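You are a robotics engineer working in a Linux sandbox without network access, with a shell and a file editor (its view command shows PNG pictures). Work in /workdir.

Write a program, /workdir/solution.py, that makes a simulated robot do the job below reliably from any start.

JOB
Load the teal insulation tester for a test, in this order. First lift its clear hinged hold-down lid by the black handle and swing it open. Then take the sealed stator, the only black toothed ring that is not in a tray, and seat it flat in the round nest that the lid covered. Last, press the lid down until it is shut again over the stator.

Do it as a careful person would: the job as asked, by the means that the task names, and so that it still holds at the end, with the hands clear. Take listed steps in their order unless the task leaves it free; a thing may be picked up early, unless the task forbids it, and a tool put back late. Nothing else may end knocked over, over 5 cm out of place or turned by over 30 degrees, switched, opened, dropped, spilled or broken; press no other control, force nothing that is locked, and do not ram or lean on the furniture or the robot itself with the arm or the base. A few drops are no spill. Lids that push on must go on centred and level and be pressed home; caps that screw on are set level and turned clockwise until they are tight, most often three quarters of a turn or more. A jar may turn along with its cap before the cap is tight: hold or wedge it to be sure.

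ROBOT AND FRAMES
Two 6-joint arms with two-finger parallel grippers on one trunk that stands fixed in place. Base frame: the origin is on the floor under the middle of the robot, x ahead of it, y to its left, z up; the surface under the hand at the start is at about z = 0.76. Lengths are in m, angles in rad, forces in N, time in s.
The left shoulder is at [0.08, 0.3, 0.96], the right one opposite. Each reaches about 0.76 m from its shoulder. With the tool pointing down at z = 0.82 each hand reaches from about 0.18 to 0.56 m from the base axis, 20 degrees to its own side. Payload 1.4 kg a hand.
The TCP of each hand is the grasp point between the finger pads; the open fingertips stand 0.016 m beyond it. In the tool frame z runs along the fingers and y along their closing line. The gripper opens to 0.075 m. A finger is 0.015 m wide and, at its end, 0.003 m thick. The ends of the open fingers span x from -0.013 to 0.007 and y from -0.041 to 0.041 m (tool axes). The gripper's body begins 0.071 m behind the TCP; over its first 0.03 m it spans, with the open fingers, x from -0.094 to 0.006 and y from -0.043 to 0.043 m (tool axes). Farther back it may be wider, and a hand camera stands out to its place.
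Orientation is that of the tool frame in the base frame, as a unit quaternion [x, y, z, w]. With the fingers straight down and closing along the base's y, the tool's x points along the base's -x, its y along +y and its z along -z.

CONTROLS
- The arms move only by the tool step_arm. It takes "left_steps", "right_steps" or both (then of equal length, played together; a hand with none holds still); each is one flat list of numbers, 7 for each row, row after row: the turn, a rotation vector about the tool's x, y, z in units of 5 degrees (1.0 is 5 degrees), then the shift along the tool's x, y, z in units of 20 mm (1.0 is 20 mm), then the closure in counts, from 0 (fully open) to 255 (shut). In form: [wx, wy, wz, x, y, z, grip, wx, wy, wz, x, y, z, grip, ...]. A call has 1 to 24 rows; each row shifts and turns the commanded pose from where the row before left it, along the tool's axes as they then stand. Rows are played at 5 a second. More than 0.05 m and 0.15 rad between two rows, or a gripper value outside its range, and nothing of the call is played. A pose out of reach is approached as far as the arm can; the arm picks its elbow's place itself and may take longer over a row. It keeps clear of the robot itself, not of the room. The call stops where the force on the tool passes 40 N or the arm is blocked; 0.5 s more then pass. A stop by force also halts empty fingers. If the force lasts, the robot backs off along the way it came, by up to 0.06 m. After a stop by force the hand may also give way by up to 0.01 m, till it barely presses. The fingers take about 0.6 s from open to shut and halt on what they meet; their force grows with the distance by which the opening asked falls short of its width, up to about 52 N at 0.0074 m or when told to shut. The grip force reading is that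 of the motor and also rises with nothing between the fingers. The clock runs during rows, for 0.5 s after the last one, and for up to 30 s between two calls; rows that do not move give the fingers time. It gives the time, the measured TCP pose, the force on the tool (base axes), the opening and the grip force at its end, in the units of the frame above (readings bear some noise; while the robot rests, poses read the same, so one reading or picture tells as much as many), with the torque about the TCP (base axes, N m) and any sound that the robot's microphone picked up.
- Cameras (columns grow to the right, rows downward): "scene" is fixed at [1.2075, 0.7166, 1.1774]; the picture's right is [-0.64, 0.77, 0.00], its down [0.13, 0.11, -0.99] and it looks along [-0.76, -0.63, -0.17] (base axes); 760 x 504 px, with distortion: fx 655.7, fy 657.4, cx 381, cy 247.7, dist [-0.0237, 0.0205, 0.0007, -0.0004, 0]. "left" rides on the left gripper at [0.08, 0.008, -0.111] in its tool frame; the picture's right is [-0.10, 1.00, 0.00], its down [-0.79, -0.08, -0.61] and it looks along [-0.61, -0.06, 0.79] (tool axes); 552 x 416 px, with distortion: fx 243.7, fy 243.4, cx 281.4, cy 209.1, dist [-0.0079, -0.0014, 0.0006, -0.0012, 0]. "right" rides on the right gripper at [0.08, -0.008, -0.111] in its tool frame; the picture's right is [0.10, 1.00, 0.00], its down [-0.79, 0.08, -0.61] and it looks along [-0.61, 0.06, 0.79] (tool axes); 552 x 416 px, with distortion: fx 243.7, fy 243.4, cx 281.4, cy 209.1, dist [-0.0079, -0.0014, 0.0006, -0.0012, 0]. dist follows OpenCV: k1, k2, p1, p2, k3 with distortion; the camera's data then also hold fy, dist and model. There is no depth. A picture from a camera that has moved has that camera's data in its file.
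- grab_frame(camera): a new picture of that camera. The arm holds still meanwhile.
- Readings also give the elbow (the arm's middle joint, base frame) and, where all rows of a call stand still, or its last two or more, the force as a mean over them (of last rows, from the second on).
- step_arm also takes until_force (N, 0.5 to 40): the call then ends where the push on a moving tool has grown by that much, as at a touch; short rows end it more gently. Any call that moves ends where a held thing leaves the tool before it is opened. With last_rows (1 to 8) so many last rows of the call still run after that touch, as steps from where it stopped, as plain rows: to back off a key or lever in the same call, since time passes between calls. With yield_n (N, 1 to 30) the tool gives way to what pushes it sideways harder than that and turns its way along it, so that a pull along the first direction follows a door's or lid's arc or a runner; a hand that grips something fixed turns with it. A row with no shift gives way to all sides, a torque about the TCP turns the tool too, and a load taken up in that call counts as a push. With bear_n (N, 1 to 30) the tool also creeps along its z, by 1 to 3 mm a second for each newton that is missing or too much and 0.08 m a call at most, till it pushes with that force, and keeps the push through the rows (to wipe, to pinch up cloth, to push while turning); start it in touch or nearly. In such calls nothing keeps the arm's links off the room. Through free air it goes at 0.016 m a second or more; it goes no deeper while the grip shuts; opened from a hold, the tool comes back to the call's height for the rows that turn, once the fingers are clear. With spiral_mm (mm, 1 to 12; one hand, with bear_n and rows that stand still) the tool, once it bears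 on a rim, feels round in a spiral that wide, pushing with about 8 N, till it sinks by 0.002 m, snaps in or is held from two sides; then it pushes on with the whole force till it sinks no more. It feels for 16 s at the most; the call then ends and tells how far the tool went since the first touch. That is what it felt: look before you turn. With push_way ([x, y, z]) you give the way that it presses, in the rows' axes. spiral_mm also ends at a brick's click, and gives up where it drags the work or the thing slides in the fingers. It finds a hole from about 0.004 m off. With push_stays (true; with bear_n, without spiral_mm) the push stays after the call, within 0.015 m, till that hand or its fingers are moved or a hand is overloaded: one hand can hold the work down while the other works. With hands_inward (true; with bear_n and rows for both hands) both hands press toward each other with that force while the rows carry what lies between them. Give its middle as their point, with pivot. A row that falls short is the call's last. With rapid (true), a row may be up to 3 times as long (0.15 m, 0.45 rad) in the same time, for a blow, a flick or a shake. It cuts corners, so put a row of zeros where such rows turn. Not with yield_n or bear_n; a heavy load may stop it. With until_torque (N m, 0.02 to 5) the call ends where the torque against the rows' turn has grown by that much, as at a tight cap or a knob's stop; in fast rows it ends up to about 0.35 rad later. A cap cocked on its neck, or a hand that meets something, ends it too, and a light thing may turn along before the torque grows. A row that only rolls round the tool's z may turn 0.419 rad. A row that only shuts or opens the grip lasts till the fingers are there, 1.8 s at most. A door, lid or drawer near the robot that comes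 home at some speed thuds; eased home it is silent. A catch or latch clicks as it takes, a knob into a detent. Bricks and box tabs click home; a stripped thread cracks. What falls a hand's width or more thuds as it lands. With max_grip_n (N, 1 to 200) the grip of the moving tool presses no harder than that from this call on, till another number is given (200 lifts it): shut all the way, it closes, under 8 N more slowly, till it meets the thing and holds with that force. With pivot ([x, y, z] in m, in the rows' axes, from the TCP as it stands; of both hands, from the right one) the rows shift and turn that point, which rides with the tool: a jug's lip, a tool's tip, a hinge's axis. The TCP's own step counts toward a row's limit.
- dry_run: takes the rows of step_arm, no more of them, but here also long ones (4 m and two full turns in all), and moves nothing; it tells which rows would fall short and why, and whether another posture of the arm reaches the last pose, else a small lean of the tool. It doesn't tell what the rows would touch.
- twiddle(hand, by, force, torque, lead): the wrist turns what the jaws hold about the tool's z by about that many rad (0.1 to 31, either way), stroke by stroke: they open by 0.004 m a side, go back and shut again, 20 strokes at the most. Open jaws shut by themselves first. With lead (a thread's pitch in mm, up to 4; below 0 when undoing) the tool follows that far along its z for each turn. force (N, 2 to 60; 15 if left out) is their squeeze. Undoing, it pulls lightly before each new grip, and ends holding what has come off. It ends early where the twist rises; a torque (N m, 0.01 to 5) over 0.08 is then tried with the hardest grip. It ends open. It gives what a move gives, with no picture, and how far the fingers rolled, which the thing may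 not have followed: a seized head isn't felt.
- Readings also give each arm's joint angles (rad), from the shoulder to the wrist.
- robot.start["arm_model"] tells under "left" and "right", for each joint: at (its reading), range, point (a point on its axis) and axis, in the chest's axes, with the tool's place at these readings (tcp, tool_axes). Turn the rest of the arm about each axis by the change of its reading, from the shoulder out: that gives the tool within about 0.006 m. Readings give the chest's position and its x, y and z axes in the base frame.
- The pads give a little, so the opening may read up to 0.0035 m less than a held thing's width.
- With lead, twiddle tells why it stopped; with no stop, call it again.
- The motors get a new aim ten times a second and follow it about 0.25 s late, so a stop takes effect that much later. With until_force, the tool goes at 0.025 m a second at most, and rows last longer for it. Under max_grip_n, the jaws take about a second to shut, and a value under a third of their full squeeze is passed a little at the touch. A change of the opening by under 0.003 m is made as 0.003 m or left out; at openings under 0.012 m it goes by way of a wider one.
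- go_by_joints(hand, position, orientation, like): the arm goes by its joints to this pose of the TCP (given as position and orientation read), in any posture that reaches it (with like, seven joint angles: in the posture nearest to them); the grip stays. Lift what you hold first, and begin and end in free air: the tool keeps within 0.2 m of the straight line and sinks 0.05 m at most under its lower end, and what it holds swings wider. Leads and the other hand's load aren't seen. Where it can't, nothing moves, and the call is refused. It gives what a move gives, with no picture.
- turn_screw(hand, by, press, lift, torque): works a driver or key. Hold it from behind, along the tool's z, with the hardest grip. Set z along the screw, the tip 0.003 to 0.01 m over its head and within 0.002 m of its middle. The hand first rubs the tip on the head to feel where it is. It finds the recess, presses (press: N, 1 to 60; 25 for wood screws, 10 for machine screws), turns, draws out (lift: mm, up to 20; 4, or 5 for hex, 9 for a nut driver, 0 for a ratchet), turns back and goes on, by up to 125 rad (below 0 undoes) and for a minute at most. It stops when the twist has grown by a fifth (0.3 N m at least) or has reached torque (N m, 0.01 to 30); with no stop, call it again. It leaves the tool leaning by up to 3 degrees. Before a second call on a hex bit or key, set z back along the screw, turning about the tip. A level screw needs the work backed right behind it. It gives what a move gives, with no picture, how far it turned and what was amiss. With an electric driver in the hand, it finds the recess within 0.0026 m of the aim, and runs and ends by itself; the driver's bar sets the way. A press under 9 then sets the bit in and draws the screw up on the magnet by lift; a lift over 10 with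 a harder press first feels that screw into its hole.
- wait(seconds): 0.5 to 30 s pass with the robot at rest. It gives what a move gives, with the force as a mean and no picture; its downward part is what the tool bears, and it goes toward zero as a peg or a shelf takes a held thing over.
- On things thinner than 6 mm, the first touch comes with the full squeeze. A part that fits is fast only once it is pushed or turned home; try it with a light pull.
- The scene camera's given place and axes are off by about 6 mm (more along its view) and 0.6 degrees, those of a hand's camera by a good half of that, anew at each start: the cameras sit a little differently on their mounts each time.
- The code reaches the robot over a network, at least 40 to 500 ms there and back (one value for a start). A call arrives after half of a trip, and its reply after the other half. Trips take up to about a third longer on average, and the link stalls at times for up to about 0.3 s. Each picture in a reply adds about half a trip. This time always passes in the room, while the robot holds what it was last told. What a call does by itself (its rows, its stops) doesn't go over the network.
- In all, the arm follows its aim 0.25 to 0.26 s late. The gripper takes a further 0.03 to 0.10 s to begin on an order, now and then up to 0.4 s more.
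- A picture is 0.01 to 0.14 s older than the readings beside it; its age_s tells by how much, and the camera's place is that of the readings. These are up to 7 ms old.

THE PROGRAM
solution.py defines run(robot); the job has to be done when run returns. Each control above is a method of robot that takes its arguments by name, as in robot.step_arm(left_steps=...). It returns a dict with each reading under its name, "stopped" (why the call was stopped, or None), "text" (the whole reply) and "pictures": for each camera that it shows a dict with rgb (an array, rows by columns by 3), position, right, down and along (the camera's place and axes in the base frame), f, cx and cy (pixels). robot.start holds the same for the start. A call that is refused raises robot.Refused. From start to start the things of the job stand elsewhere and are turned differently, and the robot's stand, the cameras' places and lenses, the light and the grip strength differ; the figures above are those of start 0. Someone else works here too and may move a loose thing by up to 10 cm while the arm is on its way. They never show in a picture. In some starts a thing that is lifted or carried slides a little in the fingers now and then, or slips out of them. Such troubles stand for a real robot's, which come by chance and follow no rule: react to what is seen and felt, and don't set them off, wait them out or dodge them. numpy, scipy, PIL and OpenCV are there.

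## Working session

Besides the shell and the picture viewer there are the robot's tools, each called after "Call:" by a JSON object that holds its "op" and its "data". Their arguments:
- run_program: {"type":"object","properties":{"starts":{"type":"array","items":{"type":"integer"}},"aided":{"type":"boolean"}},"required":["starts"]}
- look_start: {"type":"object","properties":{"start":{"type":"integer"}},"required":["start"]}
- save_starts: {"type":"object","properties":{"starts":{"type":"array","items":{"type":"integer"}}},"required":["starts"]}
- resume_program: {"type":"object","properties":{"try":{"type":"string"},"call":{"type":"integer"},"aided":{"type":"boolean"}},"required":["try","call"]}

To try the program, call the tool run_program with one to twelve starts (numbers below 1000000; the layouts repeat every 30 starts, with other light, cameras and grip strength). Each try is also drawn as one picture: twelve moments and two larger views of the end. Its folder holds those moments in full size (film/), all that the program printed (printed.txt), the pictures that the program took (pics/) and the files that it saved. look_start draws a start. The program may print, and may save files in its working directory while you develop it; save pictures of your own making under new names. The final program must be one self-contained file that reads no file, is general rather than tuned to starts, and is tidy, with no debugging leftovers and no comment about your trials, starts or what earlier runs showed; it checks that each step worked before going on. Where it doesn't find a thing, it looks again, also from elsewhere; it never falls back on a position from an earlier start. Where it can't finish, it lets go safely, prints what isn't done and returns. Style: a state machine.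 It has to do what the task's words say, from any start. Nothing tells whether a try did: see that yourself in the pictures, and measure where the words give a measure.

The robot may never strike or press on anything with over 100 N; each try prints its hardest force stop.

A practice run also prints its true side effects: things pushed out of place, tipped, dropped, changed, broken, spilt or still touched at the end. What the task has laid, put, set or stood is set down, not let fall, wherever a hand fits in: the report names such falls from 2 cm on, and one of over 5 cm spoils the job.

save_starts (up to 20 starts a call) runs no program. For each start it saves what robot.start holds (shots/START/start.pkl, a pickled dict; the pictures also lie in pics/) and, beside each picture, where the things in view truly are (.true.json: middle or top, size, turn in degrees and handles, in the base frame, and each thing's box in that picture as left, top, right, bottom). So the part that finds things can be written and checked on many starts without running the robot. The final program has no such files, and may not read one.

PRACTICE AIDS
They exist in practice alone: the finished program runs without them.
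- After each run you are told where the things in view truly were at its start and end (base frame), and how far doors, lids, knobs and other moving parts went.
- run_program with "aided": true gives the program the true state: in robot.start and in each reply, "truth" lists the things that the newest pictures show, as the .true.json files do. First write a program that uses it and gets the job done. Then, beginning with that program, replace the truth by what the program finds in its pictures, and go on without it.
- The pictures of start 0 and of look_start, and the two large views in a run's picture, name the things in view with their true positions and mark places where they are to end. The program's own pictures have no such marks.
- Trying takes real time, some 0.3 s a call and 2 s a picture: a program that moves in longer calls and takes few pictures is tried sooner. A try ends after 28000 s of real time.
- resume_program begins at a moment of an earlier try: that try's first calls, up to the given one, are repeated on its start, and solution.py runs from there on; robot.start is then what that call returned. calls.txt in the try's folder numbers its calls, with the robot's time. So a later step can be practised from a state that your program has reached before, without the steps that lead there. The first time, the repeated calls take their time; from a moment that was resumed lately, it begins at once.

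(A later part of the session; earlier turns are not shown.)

View /workdir/runs/016_start7/film.png

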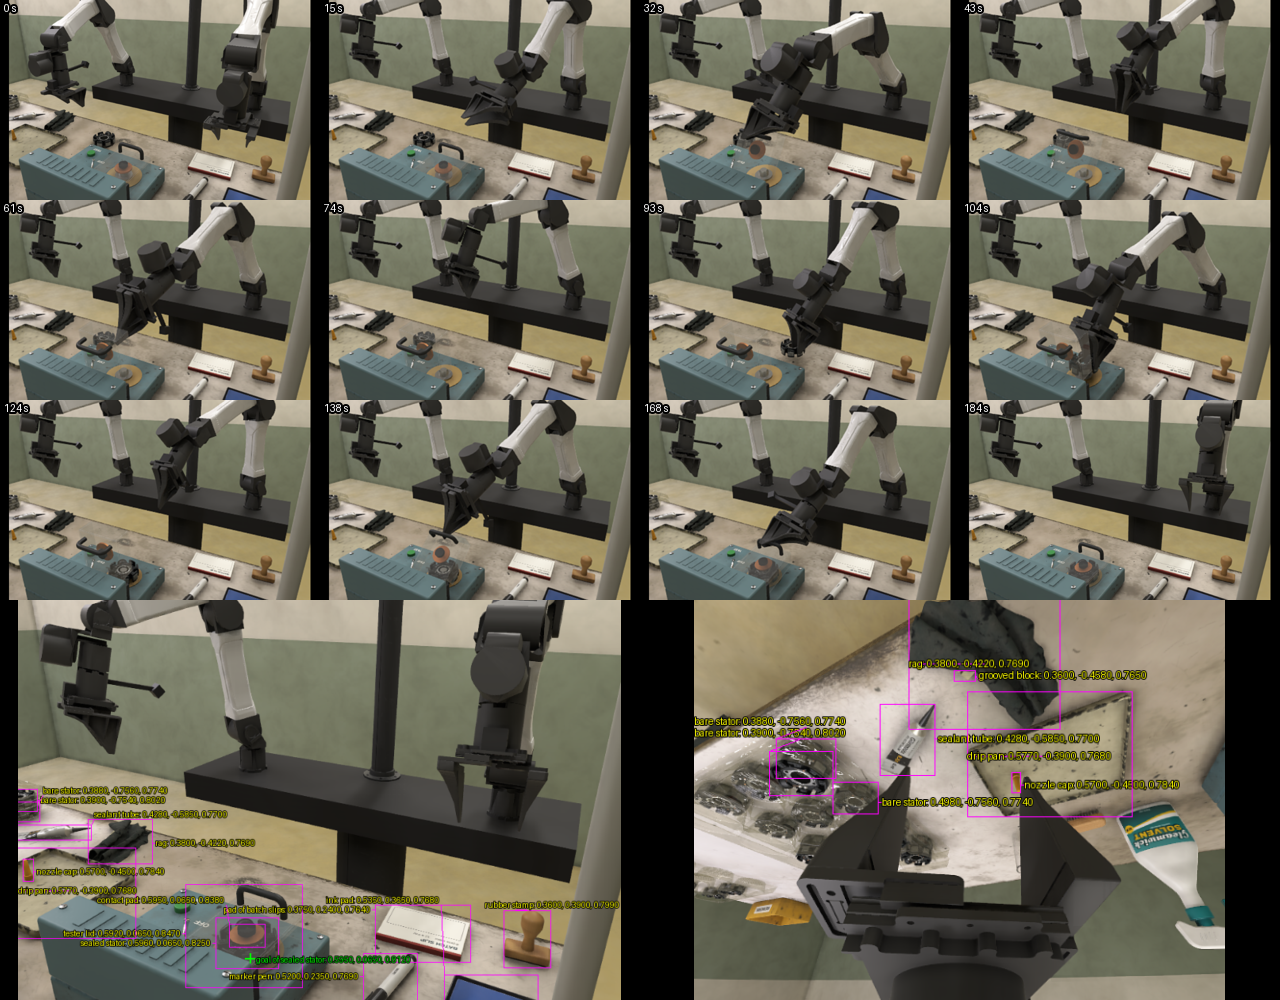

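```bash
cd /workdir/dev; wc -l p_*.py; cat mk.sh sm.sh; cat p_base.py p_arm.py
```

```text
  119 p_arm.py
  148 p_base.py
   72 p_dev.py
  457 p_job.py
  334 p_vis.py
  331 p_vis_old.py
 1461 total
cd /workdir/dev
if [ "$1" = final ]; then cat p_base.py p_vis.py p_arm.py p_job.py > ../solution.py; else cat p_base.py p_vis.py p_arm.py p_job.py p_dev.py $1 > ../solution.py; fi
python3 -m py_compile ../solution.py
# summary of a run: sh sm.sh 013
for d in /workdir/runs/$1_*; do echo "#### $d"; grep -E "^==|^[A-Z_]+: |^While|!!|Done|Not done|Traceback|Error" $d/log.txt | sed 's/^== //' | cut -c1-230 | awk '{ if ($0 ~ /^[A-Z_]+$/) printf "%s ", $0; else printf "\n  %s\n", $0 }'; grep "look#" $d/log.txt | tail -1; done
"""Load the insulation tester: open its lid, seat the stator in the nest, shut the lid.

The joints are soft and their readings are off, so every contact is preceded by a picture
from the hand's own camera. Edge models of the fingers, the tester and the stator are fitted
to these pictures; the arms are then steered in a closed loop on the corrected readings.

Places are in metres and angles in degrees. The work frame has its origin on the floor
under the nest, x towards the back of the tester, y to the left and z up.
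"""
from collections import Counter, namedtuple
from enum import Enum, auto

import cv2
import numpy as np
from scipy.spatial.transform import Rotation

X, Y, Z = np.eye(3)

# The tester.
TABLE, DECK, SEAT = 0.76, 0.81, 0.812
CASE = ((-0.085, -0.19, 0.764), (0.155, 0.08, DECK))
HOUSING = ((0.095, -0.19, DECK), (0.155, 0.08, 0.895))
EDGE_RADIUS = 0.005
NEST_RADIUS = 0.0478
DISPLAY = ((0.094, -0.175, 0.821), (0.094, -0.0665, 0.867))
BUTTON, BUTTON_RADIUS = np.array([-0.035, -0.145, 0.818]), 0.0115

# The lid. Its points are given by their distance along it from the hinge and over it.
HINGE = np.array([0.072, 0.0, 0.85])
HANDLE, HANDLE_RADIUS, HANDLE_POST = (0.107, 0.032), 0.005, 0.034
PAD, PAD_RADIUS = (0.072, -0.014), 0.022
LID_RIM, LID_EDGE = (0.125, -0.033), (0.13, 0.002)
LID_STOP = 95

# The stator, with the origin in the middle of its underside.
STATOR_HEIGHT, TOOTH_PITCH = 0.026, 45
SHOE_INNER, SHOE_OUTER, SHOE_ANGLE = 0.0367, 0.0387, 15.9
STEEL_RADIUS, STEEL_ANGLE, STEEL_LOW, STEEL_HIGH = 0.040, 12.8, 0.006, 0.0188
BORE_RADIUS, BORE_TOP = 0.014, 0.02

# The gripper.
FULL_OPENING = 0.075
CAMERA_PLACE, CAMERA_PITCH, CAMERA_YAW = (0.0804, 0.008, -0.1113), 37.74, 5.6
MAX_LEAD = 0.07       # how far a command may run ahead of the soft arm
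WRIST_ERROR = 8       # a smaller turn of the tester can't be told from the wrist's own error
MIN_WALL = 0.018      # the fingers are at least this far apart when they hold the stator

# The stator is carried low along a lane in front of the tester, then just over the nest's pin.
# A steeper hand would meet the open lid, and a flatter one would bring its camera to the table.
LANE, OVER_TABLE, OVER_PIN = -0.155, 0.787, 0.85
LANE_AZIMUTH, NEST_AZIMUTH = -30, -8
GRASP_TILT, CARRY_TILTS, MAX_SLIP = 45, (41, 48), 13


# ---------------------------------------------------------------- geometry

def unit(v):
    return v / (np.linalg.norm(v, axis=-1, keepdims=True) + 1e-12)


def rotation(vector):
    return Rotation.from_rotvec(vector).as_matrix()


def rotation_vector(matrix):
    return Rotation.from_matrix(matrix).as_rotvec()


def turn(axis, degrees):
    return rotation(np.radians(degrees) * axis)


def bearing(v):
    return np.degrees(np.arctan2(v[1], v[0]))


def leaning(azimuth, tilt):
    """Tool axes with the fingers tilted from straight down towards an azimuth, closing level."""
    return turn(Z, azimuth) @ turn(Y, 180 - tilt)


class Pose:
    """A place p with axes R."""

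    def __init__(self, p=(0, 0, 0), R=np.eye(3)):
        self.p, self.R = np.array(p, float), np.array(R, float)

    def __matmul__(self, other):
        return Pose(self.carry(other.p), self.R @ other.R)

    def inverse(self):
        return Pose(-self.R.T @ self.p, self.R.T)

    def carry(self, points):
        return np.asarray(points) @ self.R.T + self.p

    def shifted(self, shift):
        return Pose(self.p + shift, self.R)

    def advanced(self, distance):
        return self.shifted(distance * self.R[:, 2])

    @property
    def tilt(self):
        return np.degrees(np.arccos(np.clip(self.R[2, 2], -1, 1)))


def lid_point(angle, along, over, y=0.0):
    along, over, y = np.broadcast_arrays(along, over, y)
    return HINGE + np.stack([-along, y, over], -1) @ turn(Y, angle).T


class Chain:
    """The kinematics of one arm, to tell how comfortably it reaches a pose."""

    def __init__(self, model, chest):
        joints = [i for i, axis in enumerate(model["axis"]) if any(axis)]
        self.axes = unit(np.array(model["axis"], float)[joints]) @ chest.R.T
        self.points = chest.carry(np.array(model["point"])[joints])
        self.low, self.high = (np.array(model["range"])[joints] - np.array(model["at"])[joints, None]).T
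        self.tool = chest @ Pose(model["tcp"], Rotation.from_matrix(np.transpose(model["tool_axes"])).as_matrix())
        self.shoulder = self.points[0]

    def forward(self, angles):
        link, points, axes = Pose(), [], []
        for point, axis, R in zip(self.points, self.axes, rotation(self.axes * angles[:, None])):
            points.append(link.carry(point))
            axes.append(link.R @ axis)
            link = link @ Pose(point - R @ point, R)
        return link @ self.tool, np.array(points), np.array(axes)

    def slack(self, goal):
        """Radians left to the nearest joint limit or to a stretched elbow; negative if out of reach.

        The wrist's roll bears no weight and needs less room than the other joints.
        """
        angles = np.zeros(len(self.axes))
        for _ in range(30):
            tool, points, axes = self.forward(angles)
            error = np.r_[goal.p - tool.p, 0.2 * rotation_vector(goal.R @ tool.R.T)]
            if np.linalg.norm(error) < 5e-4:
                bend = np.arccos(unit(points[2] - points[1]) @ unit(points[3] - points[2]))
                *joints, roll = np.minimum(angles - self.low, self.high - angles)
                return min(*joints, 2.5 * roll, bend - 0.25)
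            J = np.c_[np.cross(axes, tool.p - points), 0.2 * axes].T
            step = np.linalg.solve(J.T @ J + 2e-4 * np.eye(len(angles)), J.T @ error)
            angles = np.clip(angles + step / max(1, np.abs(step).max() / 0.5), self.low, self.high)
        return -1.0


# ---------------------------------------------------------------- arms

class Hitch(Exception):
    """A step didn't go as it should."""


class Station:
    """What both arms share: the robot, its latest readings and the work frame."""

    def __init__(self, robot):
        self.robot, self.readings, self.frame = robot, robot.start, Pose()


class Arm:
    """One arm. It is steered in the work frame, by readings that pictures of the tester correct."""

    def __init__(self, station, name):
        start = station.robot.start
        self.station, self.name, self.side = station, name, 1 if name == "left" else -1
        self.chain = Chain(start["arm_model"][name], Pose(start["chest position"], np.transpose(start["chest axes"])))
        self.mount = camera_mount(start["pictures"][name], self.side)
        self.home = self.aim = self.reading
        self.closure = 0
        self.error = Pose()
        self.held = None

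    @property
    def reading(self):
        readings = self.station.readings
        return Pose(readings[self.name + "_position"], Rotation.from_quat(readings[self.name + "_orientation"]).as_matrix())

    @property
    def pose(self):
        reading = self.reading
        return self.station.frame.inverse() @ Pose(reading.p + self.error.p, self.error.R @ reading.R)

    @property
    def lead(self):
        """How far the command runs ahead of the soft arm."""
        return self.aim.p - self.reading.p

    @property
    def opening(self):
        return self.station.readings[self.name + "_gripper_width"]

    def correct(self, pose):
        """Take this as the tool's true pose."""
        pose, reading = self.station.frame @ pose, self.reading
        self.error = Pose(pose.p - reading.p, pose.R @ reading.R.T)

    def as_read(self, pose):
        pose = self.station.frame @ pose
        return Pose(pose.p - self.error.p, self.error.R.T @ pose.R)

    def slack(self, *poses):
        return min(self.chain.slack(self.as_read(pose)) for pose in poses)

    def azimuth(self, place):
        """The direction from the shoulder to a place."""
        return bearing(place - self.station.frame.inverse().carry(self.chain.shoulder))

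    def rows(self, start, end, step, angle_step):
        shift, spin = end.p - start.p, rotation_vector(start.R.T @ end.R)
        count = int(max(np.linalg.norm(shift) / step, np.linalg.norm(spin) / angle_step)) + 1
        spin, shift = spin / count, shift @ start.R / count
        return [np.r_[np.degrees(spin) / 5, shift @ rotation(spin * i) / 0.02, self.closure] for i in range(count)]

    def reaches(self, *poses):
        """Whether the way through these poses is open to the arm and clear of the robot's body."""
        aims = [self.aim] + [self.as_read(pose) for pose in poses]
        rows = [self.rows(start, end, np.inf, np.inf) for start, end in zip(aims, aims[1:])]
        reply = self.station.robot.dry_run(**{self.name + "_steps": np.ravel(rows).tolist()})
        return f"{self.name} hand would fall short" not in reply

    def play(self, aim, step, **options):
        rows, self.aim = self.rows(self.aim, aim, step, 0.12), aim
        for first in range(0, len(rows), 24):
            options[self.name + "_steps"] = np.ravel(rows[first:first + 24]).tolist()
            reply = self.station.readings = self.station.robot.step_arm(**options)
            if reply["stopped"] or any(key.startswith(f"{self.name} hand out of reach") for key in reply):
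                self.aim = self.reading
                raise Hitch(f"the {self.name} arm was stopped: {reply['stopped'] or 'out of reach'}")

    def move(self, goal, keep=0.0, step=0.03):
        """Go straight to a pose. So much of the command's lead over the soft arm is kept up."""
        goal, twist = self.as_read(goal), rotation_vector(self.aim.R @ self.reading.R.T)
        keep = min(keep, MAX_LEAD / (np.linalg.norm(self.lead) + 1e-9))
        self.play(Pose(goal.p + keep * self.lead, rotation(keep * twist) @ goal.R), step)

    def settle(self, goal, tolerance, tries=5):
        """Work the tool up to a pose in free air. The tolerance may differ along x, y and z."""
        for _ in range(tries):
            if np.linalg.norm((self.pose.p - goal.p) / tolerance) < 1:
                break
            self.move(goal, keep=1, step=0.015)

    def relax(self):
        self.move(self.pose, step=0.015)

    def set_opening(self, opening, **options):
        self.closure = round(255 * (1 - opening / FULL_OPENING))
        self.play(self.aim, 1, **options)

    def grip(self, force):
        self.set_opening(0, max_grip_n=force)

    def look(self):
        picture = self.station.robot.grab_frame(camera=self.name)["pictures"][self.name]
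        return View(picture, self.pose, self.mount, self.opening)

    def sight(self, view):
        """Correct the arm's pose, and the view's with it, by the tester in that view."""
        tester = fit_tester(view, Pose(), self.pose.p)
        if tester:
            self.correct(tester.inverse() @ self.pose)
            view.camera = self.pose @ self.mount
        return tester is not None
```

```bash
cd /workdir/dev; cat p_job.py
```

```text
# ---------------------------------------------------------------- poses of the hand

def first_comfortable(arm, poses):
    """The first of some poses that the arm reaches with ease, else the easiest."""
    for pose in sorted(poses, key=lambda pose: -min(arm.slack(pose), 0.2)):
        if arm.reaches(pose):
            return pose
    raise Hitch(f"the {arm.name} arm can't get where it should")


def gaze_pose(arm, place):
    """From here the camera sees a place, clear of the fingers."""
    poses = []
    for tilt, swing in ((20, 0), (20, -25), (10, 0), (10, -45), (30, 0), (40, 0)):
        azimuth = arm.azimuth(place) + arm.side * swing
        poses.append(Pose(place + turn(Z, azimuth) @ (-0.004 * tilt, 0, 0.2), leaning(azimuth, tilt)))
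    return first_comfortable(arm, poses)


def inspection_pose(arm, y, z):
    """From here the camera sees the nest, and the lid at any angle between the open fingers."""
    azimuth = bearing((0.22, 0.01 * arm.side - y))
    return first_comfortable(arm, [Pose((x, y, z), leaning(azimuth, tilt)) for x in (-0.15, -0.125) for tilt in (52, 44)])


def handle_pose(angle, tilt):
    """The pads on both sides of the handle's bar, the hand turned a little towards the shoulder."""
    return Pose(lid_point(angle, *HANDLE, -0.012), leaning(0, tilt) @ turn(Z, -90) @ turn(Y, 15))


def handle_way(arm, angles):
    """Poses that hold the handle at these angles, for as long as the fingers clear the lid's edge."""
    way = []
    for angle in angles:
        poses = (handle_pose(angle, tilt) for tilt in np.arange(max(58 - angle, 24), 105 - angle, 2))
        pose = next((p for p in poses if arm.slack(p, Pose(p.p + (0.016, 0, 0.024), turn(Y, -5) @ p.R)) > 0.12), None)
        if pose is None:
            break
        way.append(pose)
    return way


def push_pose(angle):
    """The back of the shut fingers against the lid's front rim, beside the copper pad."""
    axes = leaning(-12, 70)
    return Pose(lid_point(angle, *LID_RIM, 0.028) - axes @ (-0.029, 0, -0.006), axes)


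def draw_pose(angle, tilt):
    """The shut fingers laid over the top edge of the raised lid."""
    axes = leaning(-15, tilt)
    return Pose(lid_point(angle, *LID_EDGE) - axes @ (0.005, 0, 0.001), axes)


def wall_grasp(side, azimuth):
    """The tool in a stator's frame, with one finger in the bore and the other on a pole shoe."""
    return Pose(turn(Z, azimuth) @ (-0.006, side * 0.026, 0.024), leaning(azimuth, GRASP_TILT))


def drawn_out(pose, distance):
    """Moved back along the middle of the fingers' wedge."""
    return pose.shifted(-distance * pose.R @ turn(Y, 18) @ Z)


def clear_of_tester(pose):
    """Whether the half open fingers and the camera keep off the tester's case."""
    tips = np.array([(0, y, z) for z, y in ((0.016, 0.027), (-0.01, 0.032), (-0.04, 0.045), (-0.07, 0.055))])
    points = pose.carry(np.vstack([tips, tips * (1, -1, 1), [(0.1, y, -0.11) for y in (-0.03, 0.03)]]))
    return not (on_case(points, 0.008) & (points[:, 2] < DECK + 0.005)).any()


def grasp_options(arm, stator):
    """The wall grasps within an arm's reach, the best first."""
    options = []
    for side, azimuth in ((s, a) for s in (1, -1) for a in range(0, 360, TOOTH_PITCH)):
        grasp = wall_grasp(side, azimuth)
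        pose = stator @ grasp
        swing = abs((bearing(pose.R[:, 2]) - arm.azimuth(pose.p) + 180) % 360 - 180)
        if swing < 70 and clear_of_tester(pose):
            slack = arm.slack(pose, drawn_out(pose, 0.07), pose.shifted(0.05 * Z))
            if slack > 0.05:
                options.append((min(slack, 0.4) - swing / 500 + 0.05 * side * arm.side, grasp))
    return [grasp for _, grasp in sorted(options, key=lambda option: -option[0])]


# ---------------------------------------------------------------- the job

class State(Enum):
    FIND_TESTER = auto()
    CHECK_OPEN = auto()
    LIFT_LID = auto()
    PUSH_LID = auto()
    FIND_STATOR = auto()
    GRASP_STATOR = auto()
    SEAT_STATOR = auto()
    CHECK_SEAT = auto()
    CHECK_SHUT = auto()
    DRAW_LID = auto()
    PRESS_LID = auto()
    DONE = auto()


# Where to go on after a hitch in a state, and how often that state may be entered.
AFTER_HITCH = {
    State.FIND_TESTER: (State.FIND_TESTER, 4),
    State.CHECK_OPEN: (State.FIND_TESTER, 14),
    State.LIFT_LID: (State.CHECK_OPEN, 4),
    State.PUSH_LID: (State.CHECK_OPEN, 4),
    State.FIND_STATOR: (State.CHECK_SEAT, 9),
    State.GRASP_STATOR: (State.FIND_STATOR, 8),
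    State.SEAT_STATOR: (State.CHECK_SEAT, 6),
    State.CHECK_SEAT: (State.FIND_TESTER, 10),
    State.CHECK_SHUT: (State.FIND_TESTER, 12),
    State.DRAW_LID: (State.CHECK_SHUT, 4),
    State.PRESS_LID: (State.CHECK_SHUT, 4),
}


class Job:
    """The state machine. Each state has a method of its name that returns the next state."""

    def __init__(self, robot):
        self.station = Station(robot)
        self.left, self.right = Arm(self.station, "left"), Arm(self.station, "right")
        self.arm = self.right
        self.lid = self.stator = None
        self.lifted = self.opened = self.seated = self.pressed = False

    def run(self):
        state, visits = State.FIND_TESTER, Counter()
        while state is not State.DONE:
            fallback, limit = AFTER_HITCH[state]
            visits[state] += 1
            if visits[state] > limit:
                break
            try:
                state = getattr(self, state.name.lower())()
            except (Hitch, self.station.robot.Refused) as hitch:
                print(f"{state.name}: {hitch}")
                self.attempt(self.put_back)
                self.attempt(self.withdraw)
                state = fallback
        self.attempt(self.park)
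        steps = {"open the lid": self.opened, "seat the stator": self.seated, "shut the lid": state is State.DONE}
        undone = [step for step, done in steps.items() if not done]
        print("Not done: " + ", ".join(undone) if undone else "Done: the stator is seated and the lid is shut.")

    def attempt(self, action):
        try:
            action()
        except (Hitch, self.station.robot.Refused) as hitch:
            print(f"While getting clear: {hitch}")

    # -- moves that several states use

    def park(self):
        """Take the working arm out of the other's way, near to where it began."""
        arm = self.arm
        place = arm.home.p + ((-0.05, -0.16, 0.09) if arm is self.right else (-0.03, 0.02, 0.09))
        arm.move(self.station.frame.inverse() @ Pose(place, leaning(bearing(place - arm.chain.shoulder), 18)))

    def use(self, arm):
        if arm is not self.arm:
            self.park()
            self.arm = arm
        return arm

    def withdraw(self):
        """Let go of whatever the fingers are on, and back away."""
        arm = self.arm
        arm.held = None
        arm.relax()
        if arm.closure > 200:
            arm.set_opening(arm.opening + 0.011)
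        if arm.pose.p[2] < 0.94 or arm.pose.p[0] > -0.11:
            self.attempt(lambda: arm.move(drawn_out(arm.pose, 0.06), step=0.015))
            arm.move(arm.pose.shifted(max(0.92 - arm.pose.p[2], 0) * Z))
        if np.linalg.norm(arm.lead) > 0.015:
            arm.aim = arm.reading

    def inspections(self, arm):
        """Views of the tester from in front of it, one place after another."""
        for y, z in ((0.035, 0.965), (0.075, 0.99), (-0.005, 0.945)):
            arm.move(inspection_pose(arm, y * arm.side, z))
            arm.set_opening(FULL_OPENING)
            view = arm.look()
            if arm.sight(view):
                yield view

    def read_lid(self):
        for view in self.inspections(self.use(self.left)):
            self.lid = lid_angle(view)
            if self.lid is not None:
                return
        raise Hitch("the lid isn't seen")

    def take_handle(self, pose):
        arm = self.left
        arm.set_opening(0.032)
        arm.move(pose.advanced(-0.09))
        arm.move(pose.advanced(-0.05))
        view = arm.look()
        if not arm.sight(view):
            raise Hitch("the tester isn't where it was seen")
        seen = lid_angle(view)
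        if seen is not None and abs(seen - self.lid) > 6:
            raise Hitch("the handle isn't where it was seen")
        arm.settle(pose.advanced(-0.03), 0.004)
        arm.move(pose, keep=1, step=0.012)
        arm.settle(pose, 0.0025, 3)
        arm.grip(3)
        if not 0.006 < arm.opening < 0.015:
            raise Hitch("the handle isn't between the fingers")

    def leave_handle(self, lead):
        """Let go and back away. An upward lead keeps the sagging hand from drawing the lid down."""
        arm = self.left
        arm.move(arm.pose.shifted(lead * Z), step=0.015)
        arm.set_opening(0.018)
        arm.move(arm.pose.advanced(-0.07), keep=1, step=0.015)

    def follow_stator(self, scope):
        """Measure the lying stator again."""
        found = locate_stator(self.arm.look(), self.stator.p, scope, 0.004)
        if not found:
            raise Hitch("the stator isn't where it was seen")
        teeth = round((bearing(self.stator.R[:, 0]) - bearing(found.R[:, 0])) / TOOTH_PITCH)
        self.stator = found @ Pose(R=turn(Z, teeth * TOOTH_PITCH))

    def see_held(self):
        """Measure how the stator sits in the fingers. The view is returned with the stator masked."""
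        arm = self.arm
        view = arm.look()
        found = fit_stator(view, [arm.pose @ Pose(R=turn(Y, slip)) @ arm.held for slip in (0, -7, 7, -14)], 6)
        if not found or arm.opening < MIN_WALL:
            raise Hitch("the stator doesn't sit in the fingers")
        arm.held = arm.pose.inverse() @ found
        if abs(180 - arm.held.tilt - GRASP_TILT) > MAX_SLIP:
            raise Hitch("the stator has turned in the fingers")
        view.hide(found.carry(np.vstack([circle(z * Z, STEEL_RADIUS, 16)[0] for z in (0, STATOR_HEIGHT)])))
        return view

    def carrying(self, place, azimuth):
        """The tool's pose that has the held stator at a place, as level as the hand may hold it."""
        axes = leaning(azimuth, np.clip(180 - self.arm.held.tilt, *CARRY_TILTS))
        return Pose(place - axes @ self.arm.held.p, axes)

    def held_place(self):
        return self.arm.pose.carry(self.arm.held.p)

    def lower(self, place, azimuth):
        """Let the held stator down in small steps, until it arrives or something bears it."""
        arm, (x, y, z) = self.arm, place
        for _ in range(25):
            height = self.held_place()[2]
            if height < z + 0.003 or arm.lead[2] < -0.01:
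                break
            arm.move(self.carrying((x, y, max(height - 0.006, z)), azimuth), keep=1, step=0.006)

    def let_go(self):
        arm = self.arm
        arm.held = None
        arm.set_opening(0.04)
        arm.move(drawn_out(arm.pose, 0.05), step=0.01)

    def put_back(self):
        """Set a stator that is still in the hand down on the table."""
        arm = self.arm
        if arm.held is None or arm.opening < MIN_WALL:
            return
        place, azimuth = self.held_place(), bearing(arm.pose.R[:, 2])
        if on_case(place, 0.05):
            arm.move(self.carrying((place[0], place[1], OVER_PIN), azimuth), keep=1, step=0.01)
            place, azimuth = (LANE, place[1], OVER_PIN), arm.side * LANE_AZIMUTH
            arm.move(self.carrying(place, azimuth), keep=1, step=0.015)
        self.lower((place[0], place[1], TABLE - 0.006), azimuth)
        self.let_go()

    def plan_grasp(self):
        """The tool's pose in the stator's frame. The right arm takes over where the left can't reach."""
        for arm in (self.left, self.right):
            for grasp in grasp_options(arm, self.stator):
                if arm is not self.arm:
                    next(self.inspections(self.use(arm)), None)
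                pose = self.stator @ grasp
                if arm.reaches(drawn_out(pose, 0.07).shifted(0.06 * Z), drawn_out(pose, 0.07), pose.shifted(-0.015 * X)):
                    return grasp
        raise Hitch("the stator is out of reach")

    # -- the states

    def find_tester(self):
        arm = self.use(self.left)
        arm.set_opening(FULL_OPENING)
        if arm.pose.p[2] < 0.92:
            self.park()
        for place, azimuth in (((0.36, 0.13, 0.99), -22), ((0.35, 0.02, 0.99), -35), ((0.37, 0.24, 0.99), 0)):
            arm.move(self.station.frame.inverse() @ Pose(place, leaning(azimuth, 42)))
            tester = search_tester(arm.look())
            if tester:
                tool, tester = tester.inverse() @ arm.pose, self.station.frame @ tester
                yaw = bearing(tester.R[:, 0])
                self.station.frame = Pose(tester.carry(SEAT * Z) * (1, 1, 0), turn(Z, yaw if abs(yaw) > WRIST_ERROR else 0))
                arm.correct(tool)
                return State.CHECK_SHUT if self.seated else State.CHECK_OPEN
        raise Hitch("the tester isn't seen")

    def check_open(self):
        self.read_lid()
        if self.lid < 89:
            return State.PUSH_LID if self.lid > (30 if self.lifted else 60) else State.LIFT_LID
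        self.opened = True
        return State.FIND_STATOR

    def lift_lid(self):
        arm = self.left
        way = handle_way(arm, np.arange(max(self.lid, 0), 85, 5))
        if len(way) < 2:
            raise Hitch("the handle is out of reach")
        self.take_handle(way[0])
        for pose in way[1:] + way[-1:]:
            arm.move(pose, keep=0.9, step=0.008)
        self.leave_handle(0.01)
        self.lifted = True
        return State.CHECK_OPEN

    def push_lid(self):
        """Swing the lid on to its stop, where the handle lies behind it and out of reach."""
        arm = self.left
        arm.set_opening(0)
        start = push_pose(self.lid)
        arm.move(start.shifted(-0.055 * X))
        arm.settle(start.shifted(-0.04 * X), 0.006, 2)
        for angle in np.linspace(self.lid, LID_STOP + 3, int((LID_STOP - self.lid) / 8) + 3):
            arm.move(push_pose(angle), keep=0.8, step=0.008)
        arm.move(push_pose(LID_STOP).shifted(-0.1 * X), step=0.02)
        return State.CHECK_OPEN

    def find_stator(self):
        arm = self.use(self.left)
        arm.set_opening(FULL_OPENING)
        for place in ((-0.2, -0.13, TABLE), (-0.2, 0.03, TABLE), (-0.17, -0.28, TABLE), (-0.28, -0.12, TABLE), (-0.04, -0.04, DECK)):
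            arm.move(gaze_pose(arm, np.array(place)))
            view = arm.look()
            arm.sight(view)
            self.stator = search_stator(view)
            if self.stator:
                return State.GRASP_STATOR
        raise Hitch("the stator isn't seen")

    def grasp_stator(self):
        grasp, arm = self.plan_grasp(), self.arm
        arm.set_opening(0.045)
        arm.move(drawn_out(self.stator @ grasp, 0.07).shifted(0.06 * Z))
        arm.move(drawn_out(self.stator @ grasp, 0.06))
        self.follow_stator(0.02)
        arm.move(drawn_out(self.stator @ grasp, 0.042), keep=1, step=0.012)
        arm.move(drawn_out(self.stator @ grasp, 0.03), keep=1, step=0.012)
        self.follow_stator(0.006)
        arm.settle(drawn_out(self.stator @ grasp, 0.023), (0.0015, 0.0015, 0.004))
        for distance in (0.017, 0.011, 0.005):
            arm.move(drawn_out(self.stator @ grasp, distance), keep=1, step=0.008)
        arm.settle(self.stator @ grasp, (0.002, 0.002, 0.0015), 4)
        self.follow_stator(0.006)
        miss = arm.pose.p - (self.stator @ grasp).p
        if np.hypot(*miss[:2]) > 0.005 or miss[2] > 0.0035:
            raise Hitch("the finger isn't in the bore")
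        arm.held, start = arm.pose.inverse() @ self.stator, arm.pose
        arm.grip(200)
        for lift in (0.012, 0.02, 0.028):
            arm.move(start.shifted(lift * Z), keep=1, step=0.01)
        arm.settle(start.shifted(0.028 * Z), 0.012, 2)
        self.see_held()
        return State.SEAT_STATOR

    def seat_stator(self):
        arm = self.arm
        azimuth, (x, y, z) = arm.side * NEST_AZIMUTH, self.held_place()
        if z < DECK:
            if x > LANE:
                arm.move(self.carrying((LANE, y, OVER_TABLE), bearing(arm.pose.R[:, 2])), keep=1, step=0.02)
            arm.move(self.carrying((LANE, 0, OVER_TABLE), arm.side * LANE_AZIMUTH), keep=0.7, step=0.02)
            self.see_held()
            arm.move(self.carrying((LANE + 0.005, 0, OVER_PIN), arm.side * LANE_AZIMUTH), keep=1, step=0.015)
        else:
            arm.move(self.carrying((x, y, OVER_PIN), bearing(arm.pose.R[:, 2])), keep=1, step=0.015)
        arm.move(self.carrying((-0.075, 0, OVER_PIN), azimuth), keep=1, step=0.015)
        arm.sight(self.see_held())
        arm.settle(self.carrying((-0.06, 0, OVER_PIN - 0.003), azimuth), 0.006, 2)
        for z in (OVER_PIN - 0.005, OVER_PIN - 0.011):
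            arm.move(self.carrying((0, 0, z), azimuth), keep=1, step=0.012)
            if not arm.sight(self.see_held()):
                raise Hitch("the nest isn't seen")
        arm.settle(self.carrying((0, 0, self.held_place()[2]), azimuth), (0.0015, 0.0015, 0.01))
        self.lower((0, 0, SEAT + 0.007), azimuth)
        arm.sight(self.see_held())
        x, y, z = self.held_place()
        if np.hypot(x, y) > 0.006 or z > SEAT + 0.017:
            raise Hitch("the stator hasn't gone onto the pin")
        self.let_go()
        return State.CHECK_SEAT

    def check_seat(self):
        seen = False
        for view in self.inspections(self.arm):
            seen, found = True, locate_stator(view, SEAT * Z, 0.004, 0.002)
            if found and np.linalg.norm(found.p - SEAT * Z) < 0.005 and found.tilt < 4:
                self.seated = True
                return State.CHECK_SHUT
        if not seen:
            raise Hitch("the nest isn't seen")
        return State.FIND_STATOR

    def check_shut(self):
        self.read_lid()
        if self.pressed and self.lid < 1.6:
            return State.DONE
        return State.PRESS_LID if self.lid < 56 else State.DRAW_LID

    def draw_lid(self):
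        """Draw the lid forward by its top edge until the handle can be reached."""
        arm = self.left
        arm.set_opening(0)
        tilt = next((t for t in range(50, 80, 2) if arm.slack(draw_pose(LID_STOP, t).shifted(0.03 * Z)) > 0.12), 80)
        start = draw_pose(self.lid, tilt)
        arm.move(start.shifted((-0.09, 0, 0.04)))
        arm.move(start.shifted(0.022 * Z), step=0.02)
        arm.settle(start.shifted(0.012 * Z), 0.004, 2)
        for angle in np.linspace(self.lid, 50, int((self.lid - 50) / 7) + 2):
            pose = draw_pose(angle, tilt)
            arm.move(pose.shifted(0.025 * pose.R[:, 0]), step=0.008)
        arm.move(arm.pose.shifted(0.025 * Z), step=0.015)
        arm.move(arm.pose.advanced(-0.05), step=0.02)
        return State.CHECK_SHUT

    def press_lid(self):
        """Guide the handle down between slack fingers, which can't drag the tester, and press it home."""
        arm = self.left
        angles = np.linspace(0, max(self.lid, 0), int(abs(self.lid) / 5) + 2)
        way = handle_way(arm, angles)[::-1]
        if len(way) < len(angles):
            return State.DRAW_LID
        self.take_handle(way[0])
        arm.set_opening(0.013)
        for pose in way[1:]:
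            arm.move(pose, keep=0.9, step=0.006)
        for _ in range(4):
            arm.move(way[-1].shifted(-0.011 * Z), keep=0.9, step=0.004)
        self.leave_handle(0)
        self.pressed = True
        return State.CHECK_SHUT


def run(robot):
    Job(robot).run()
```

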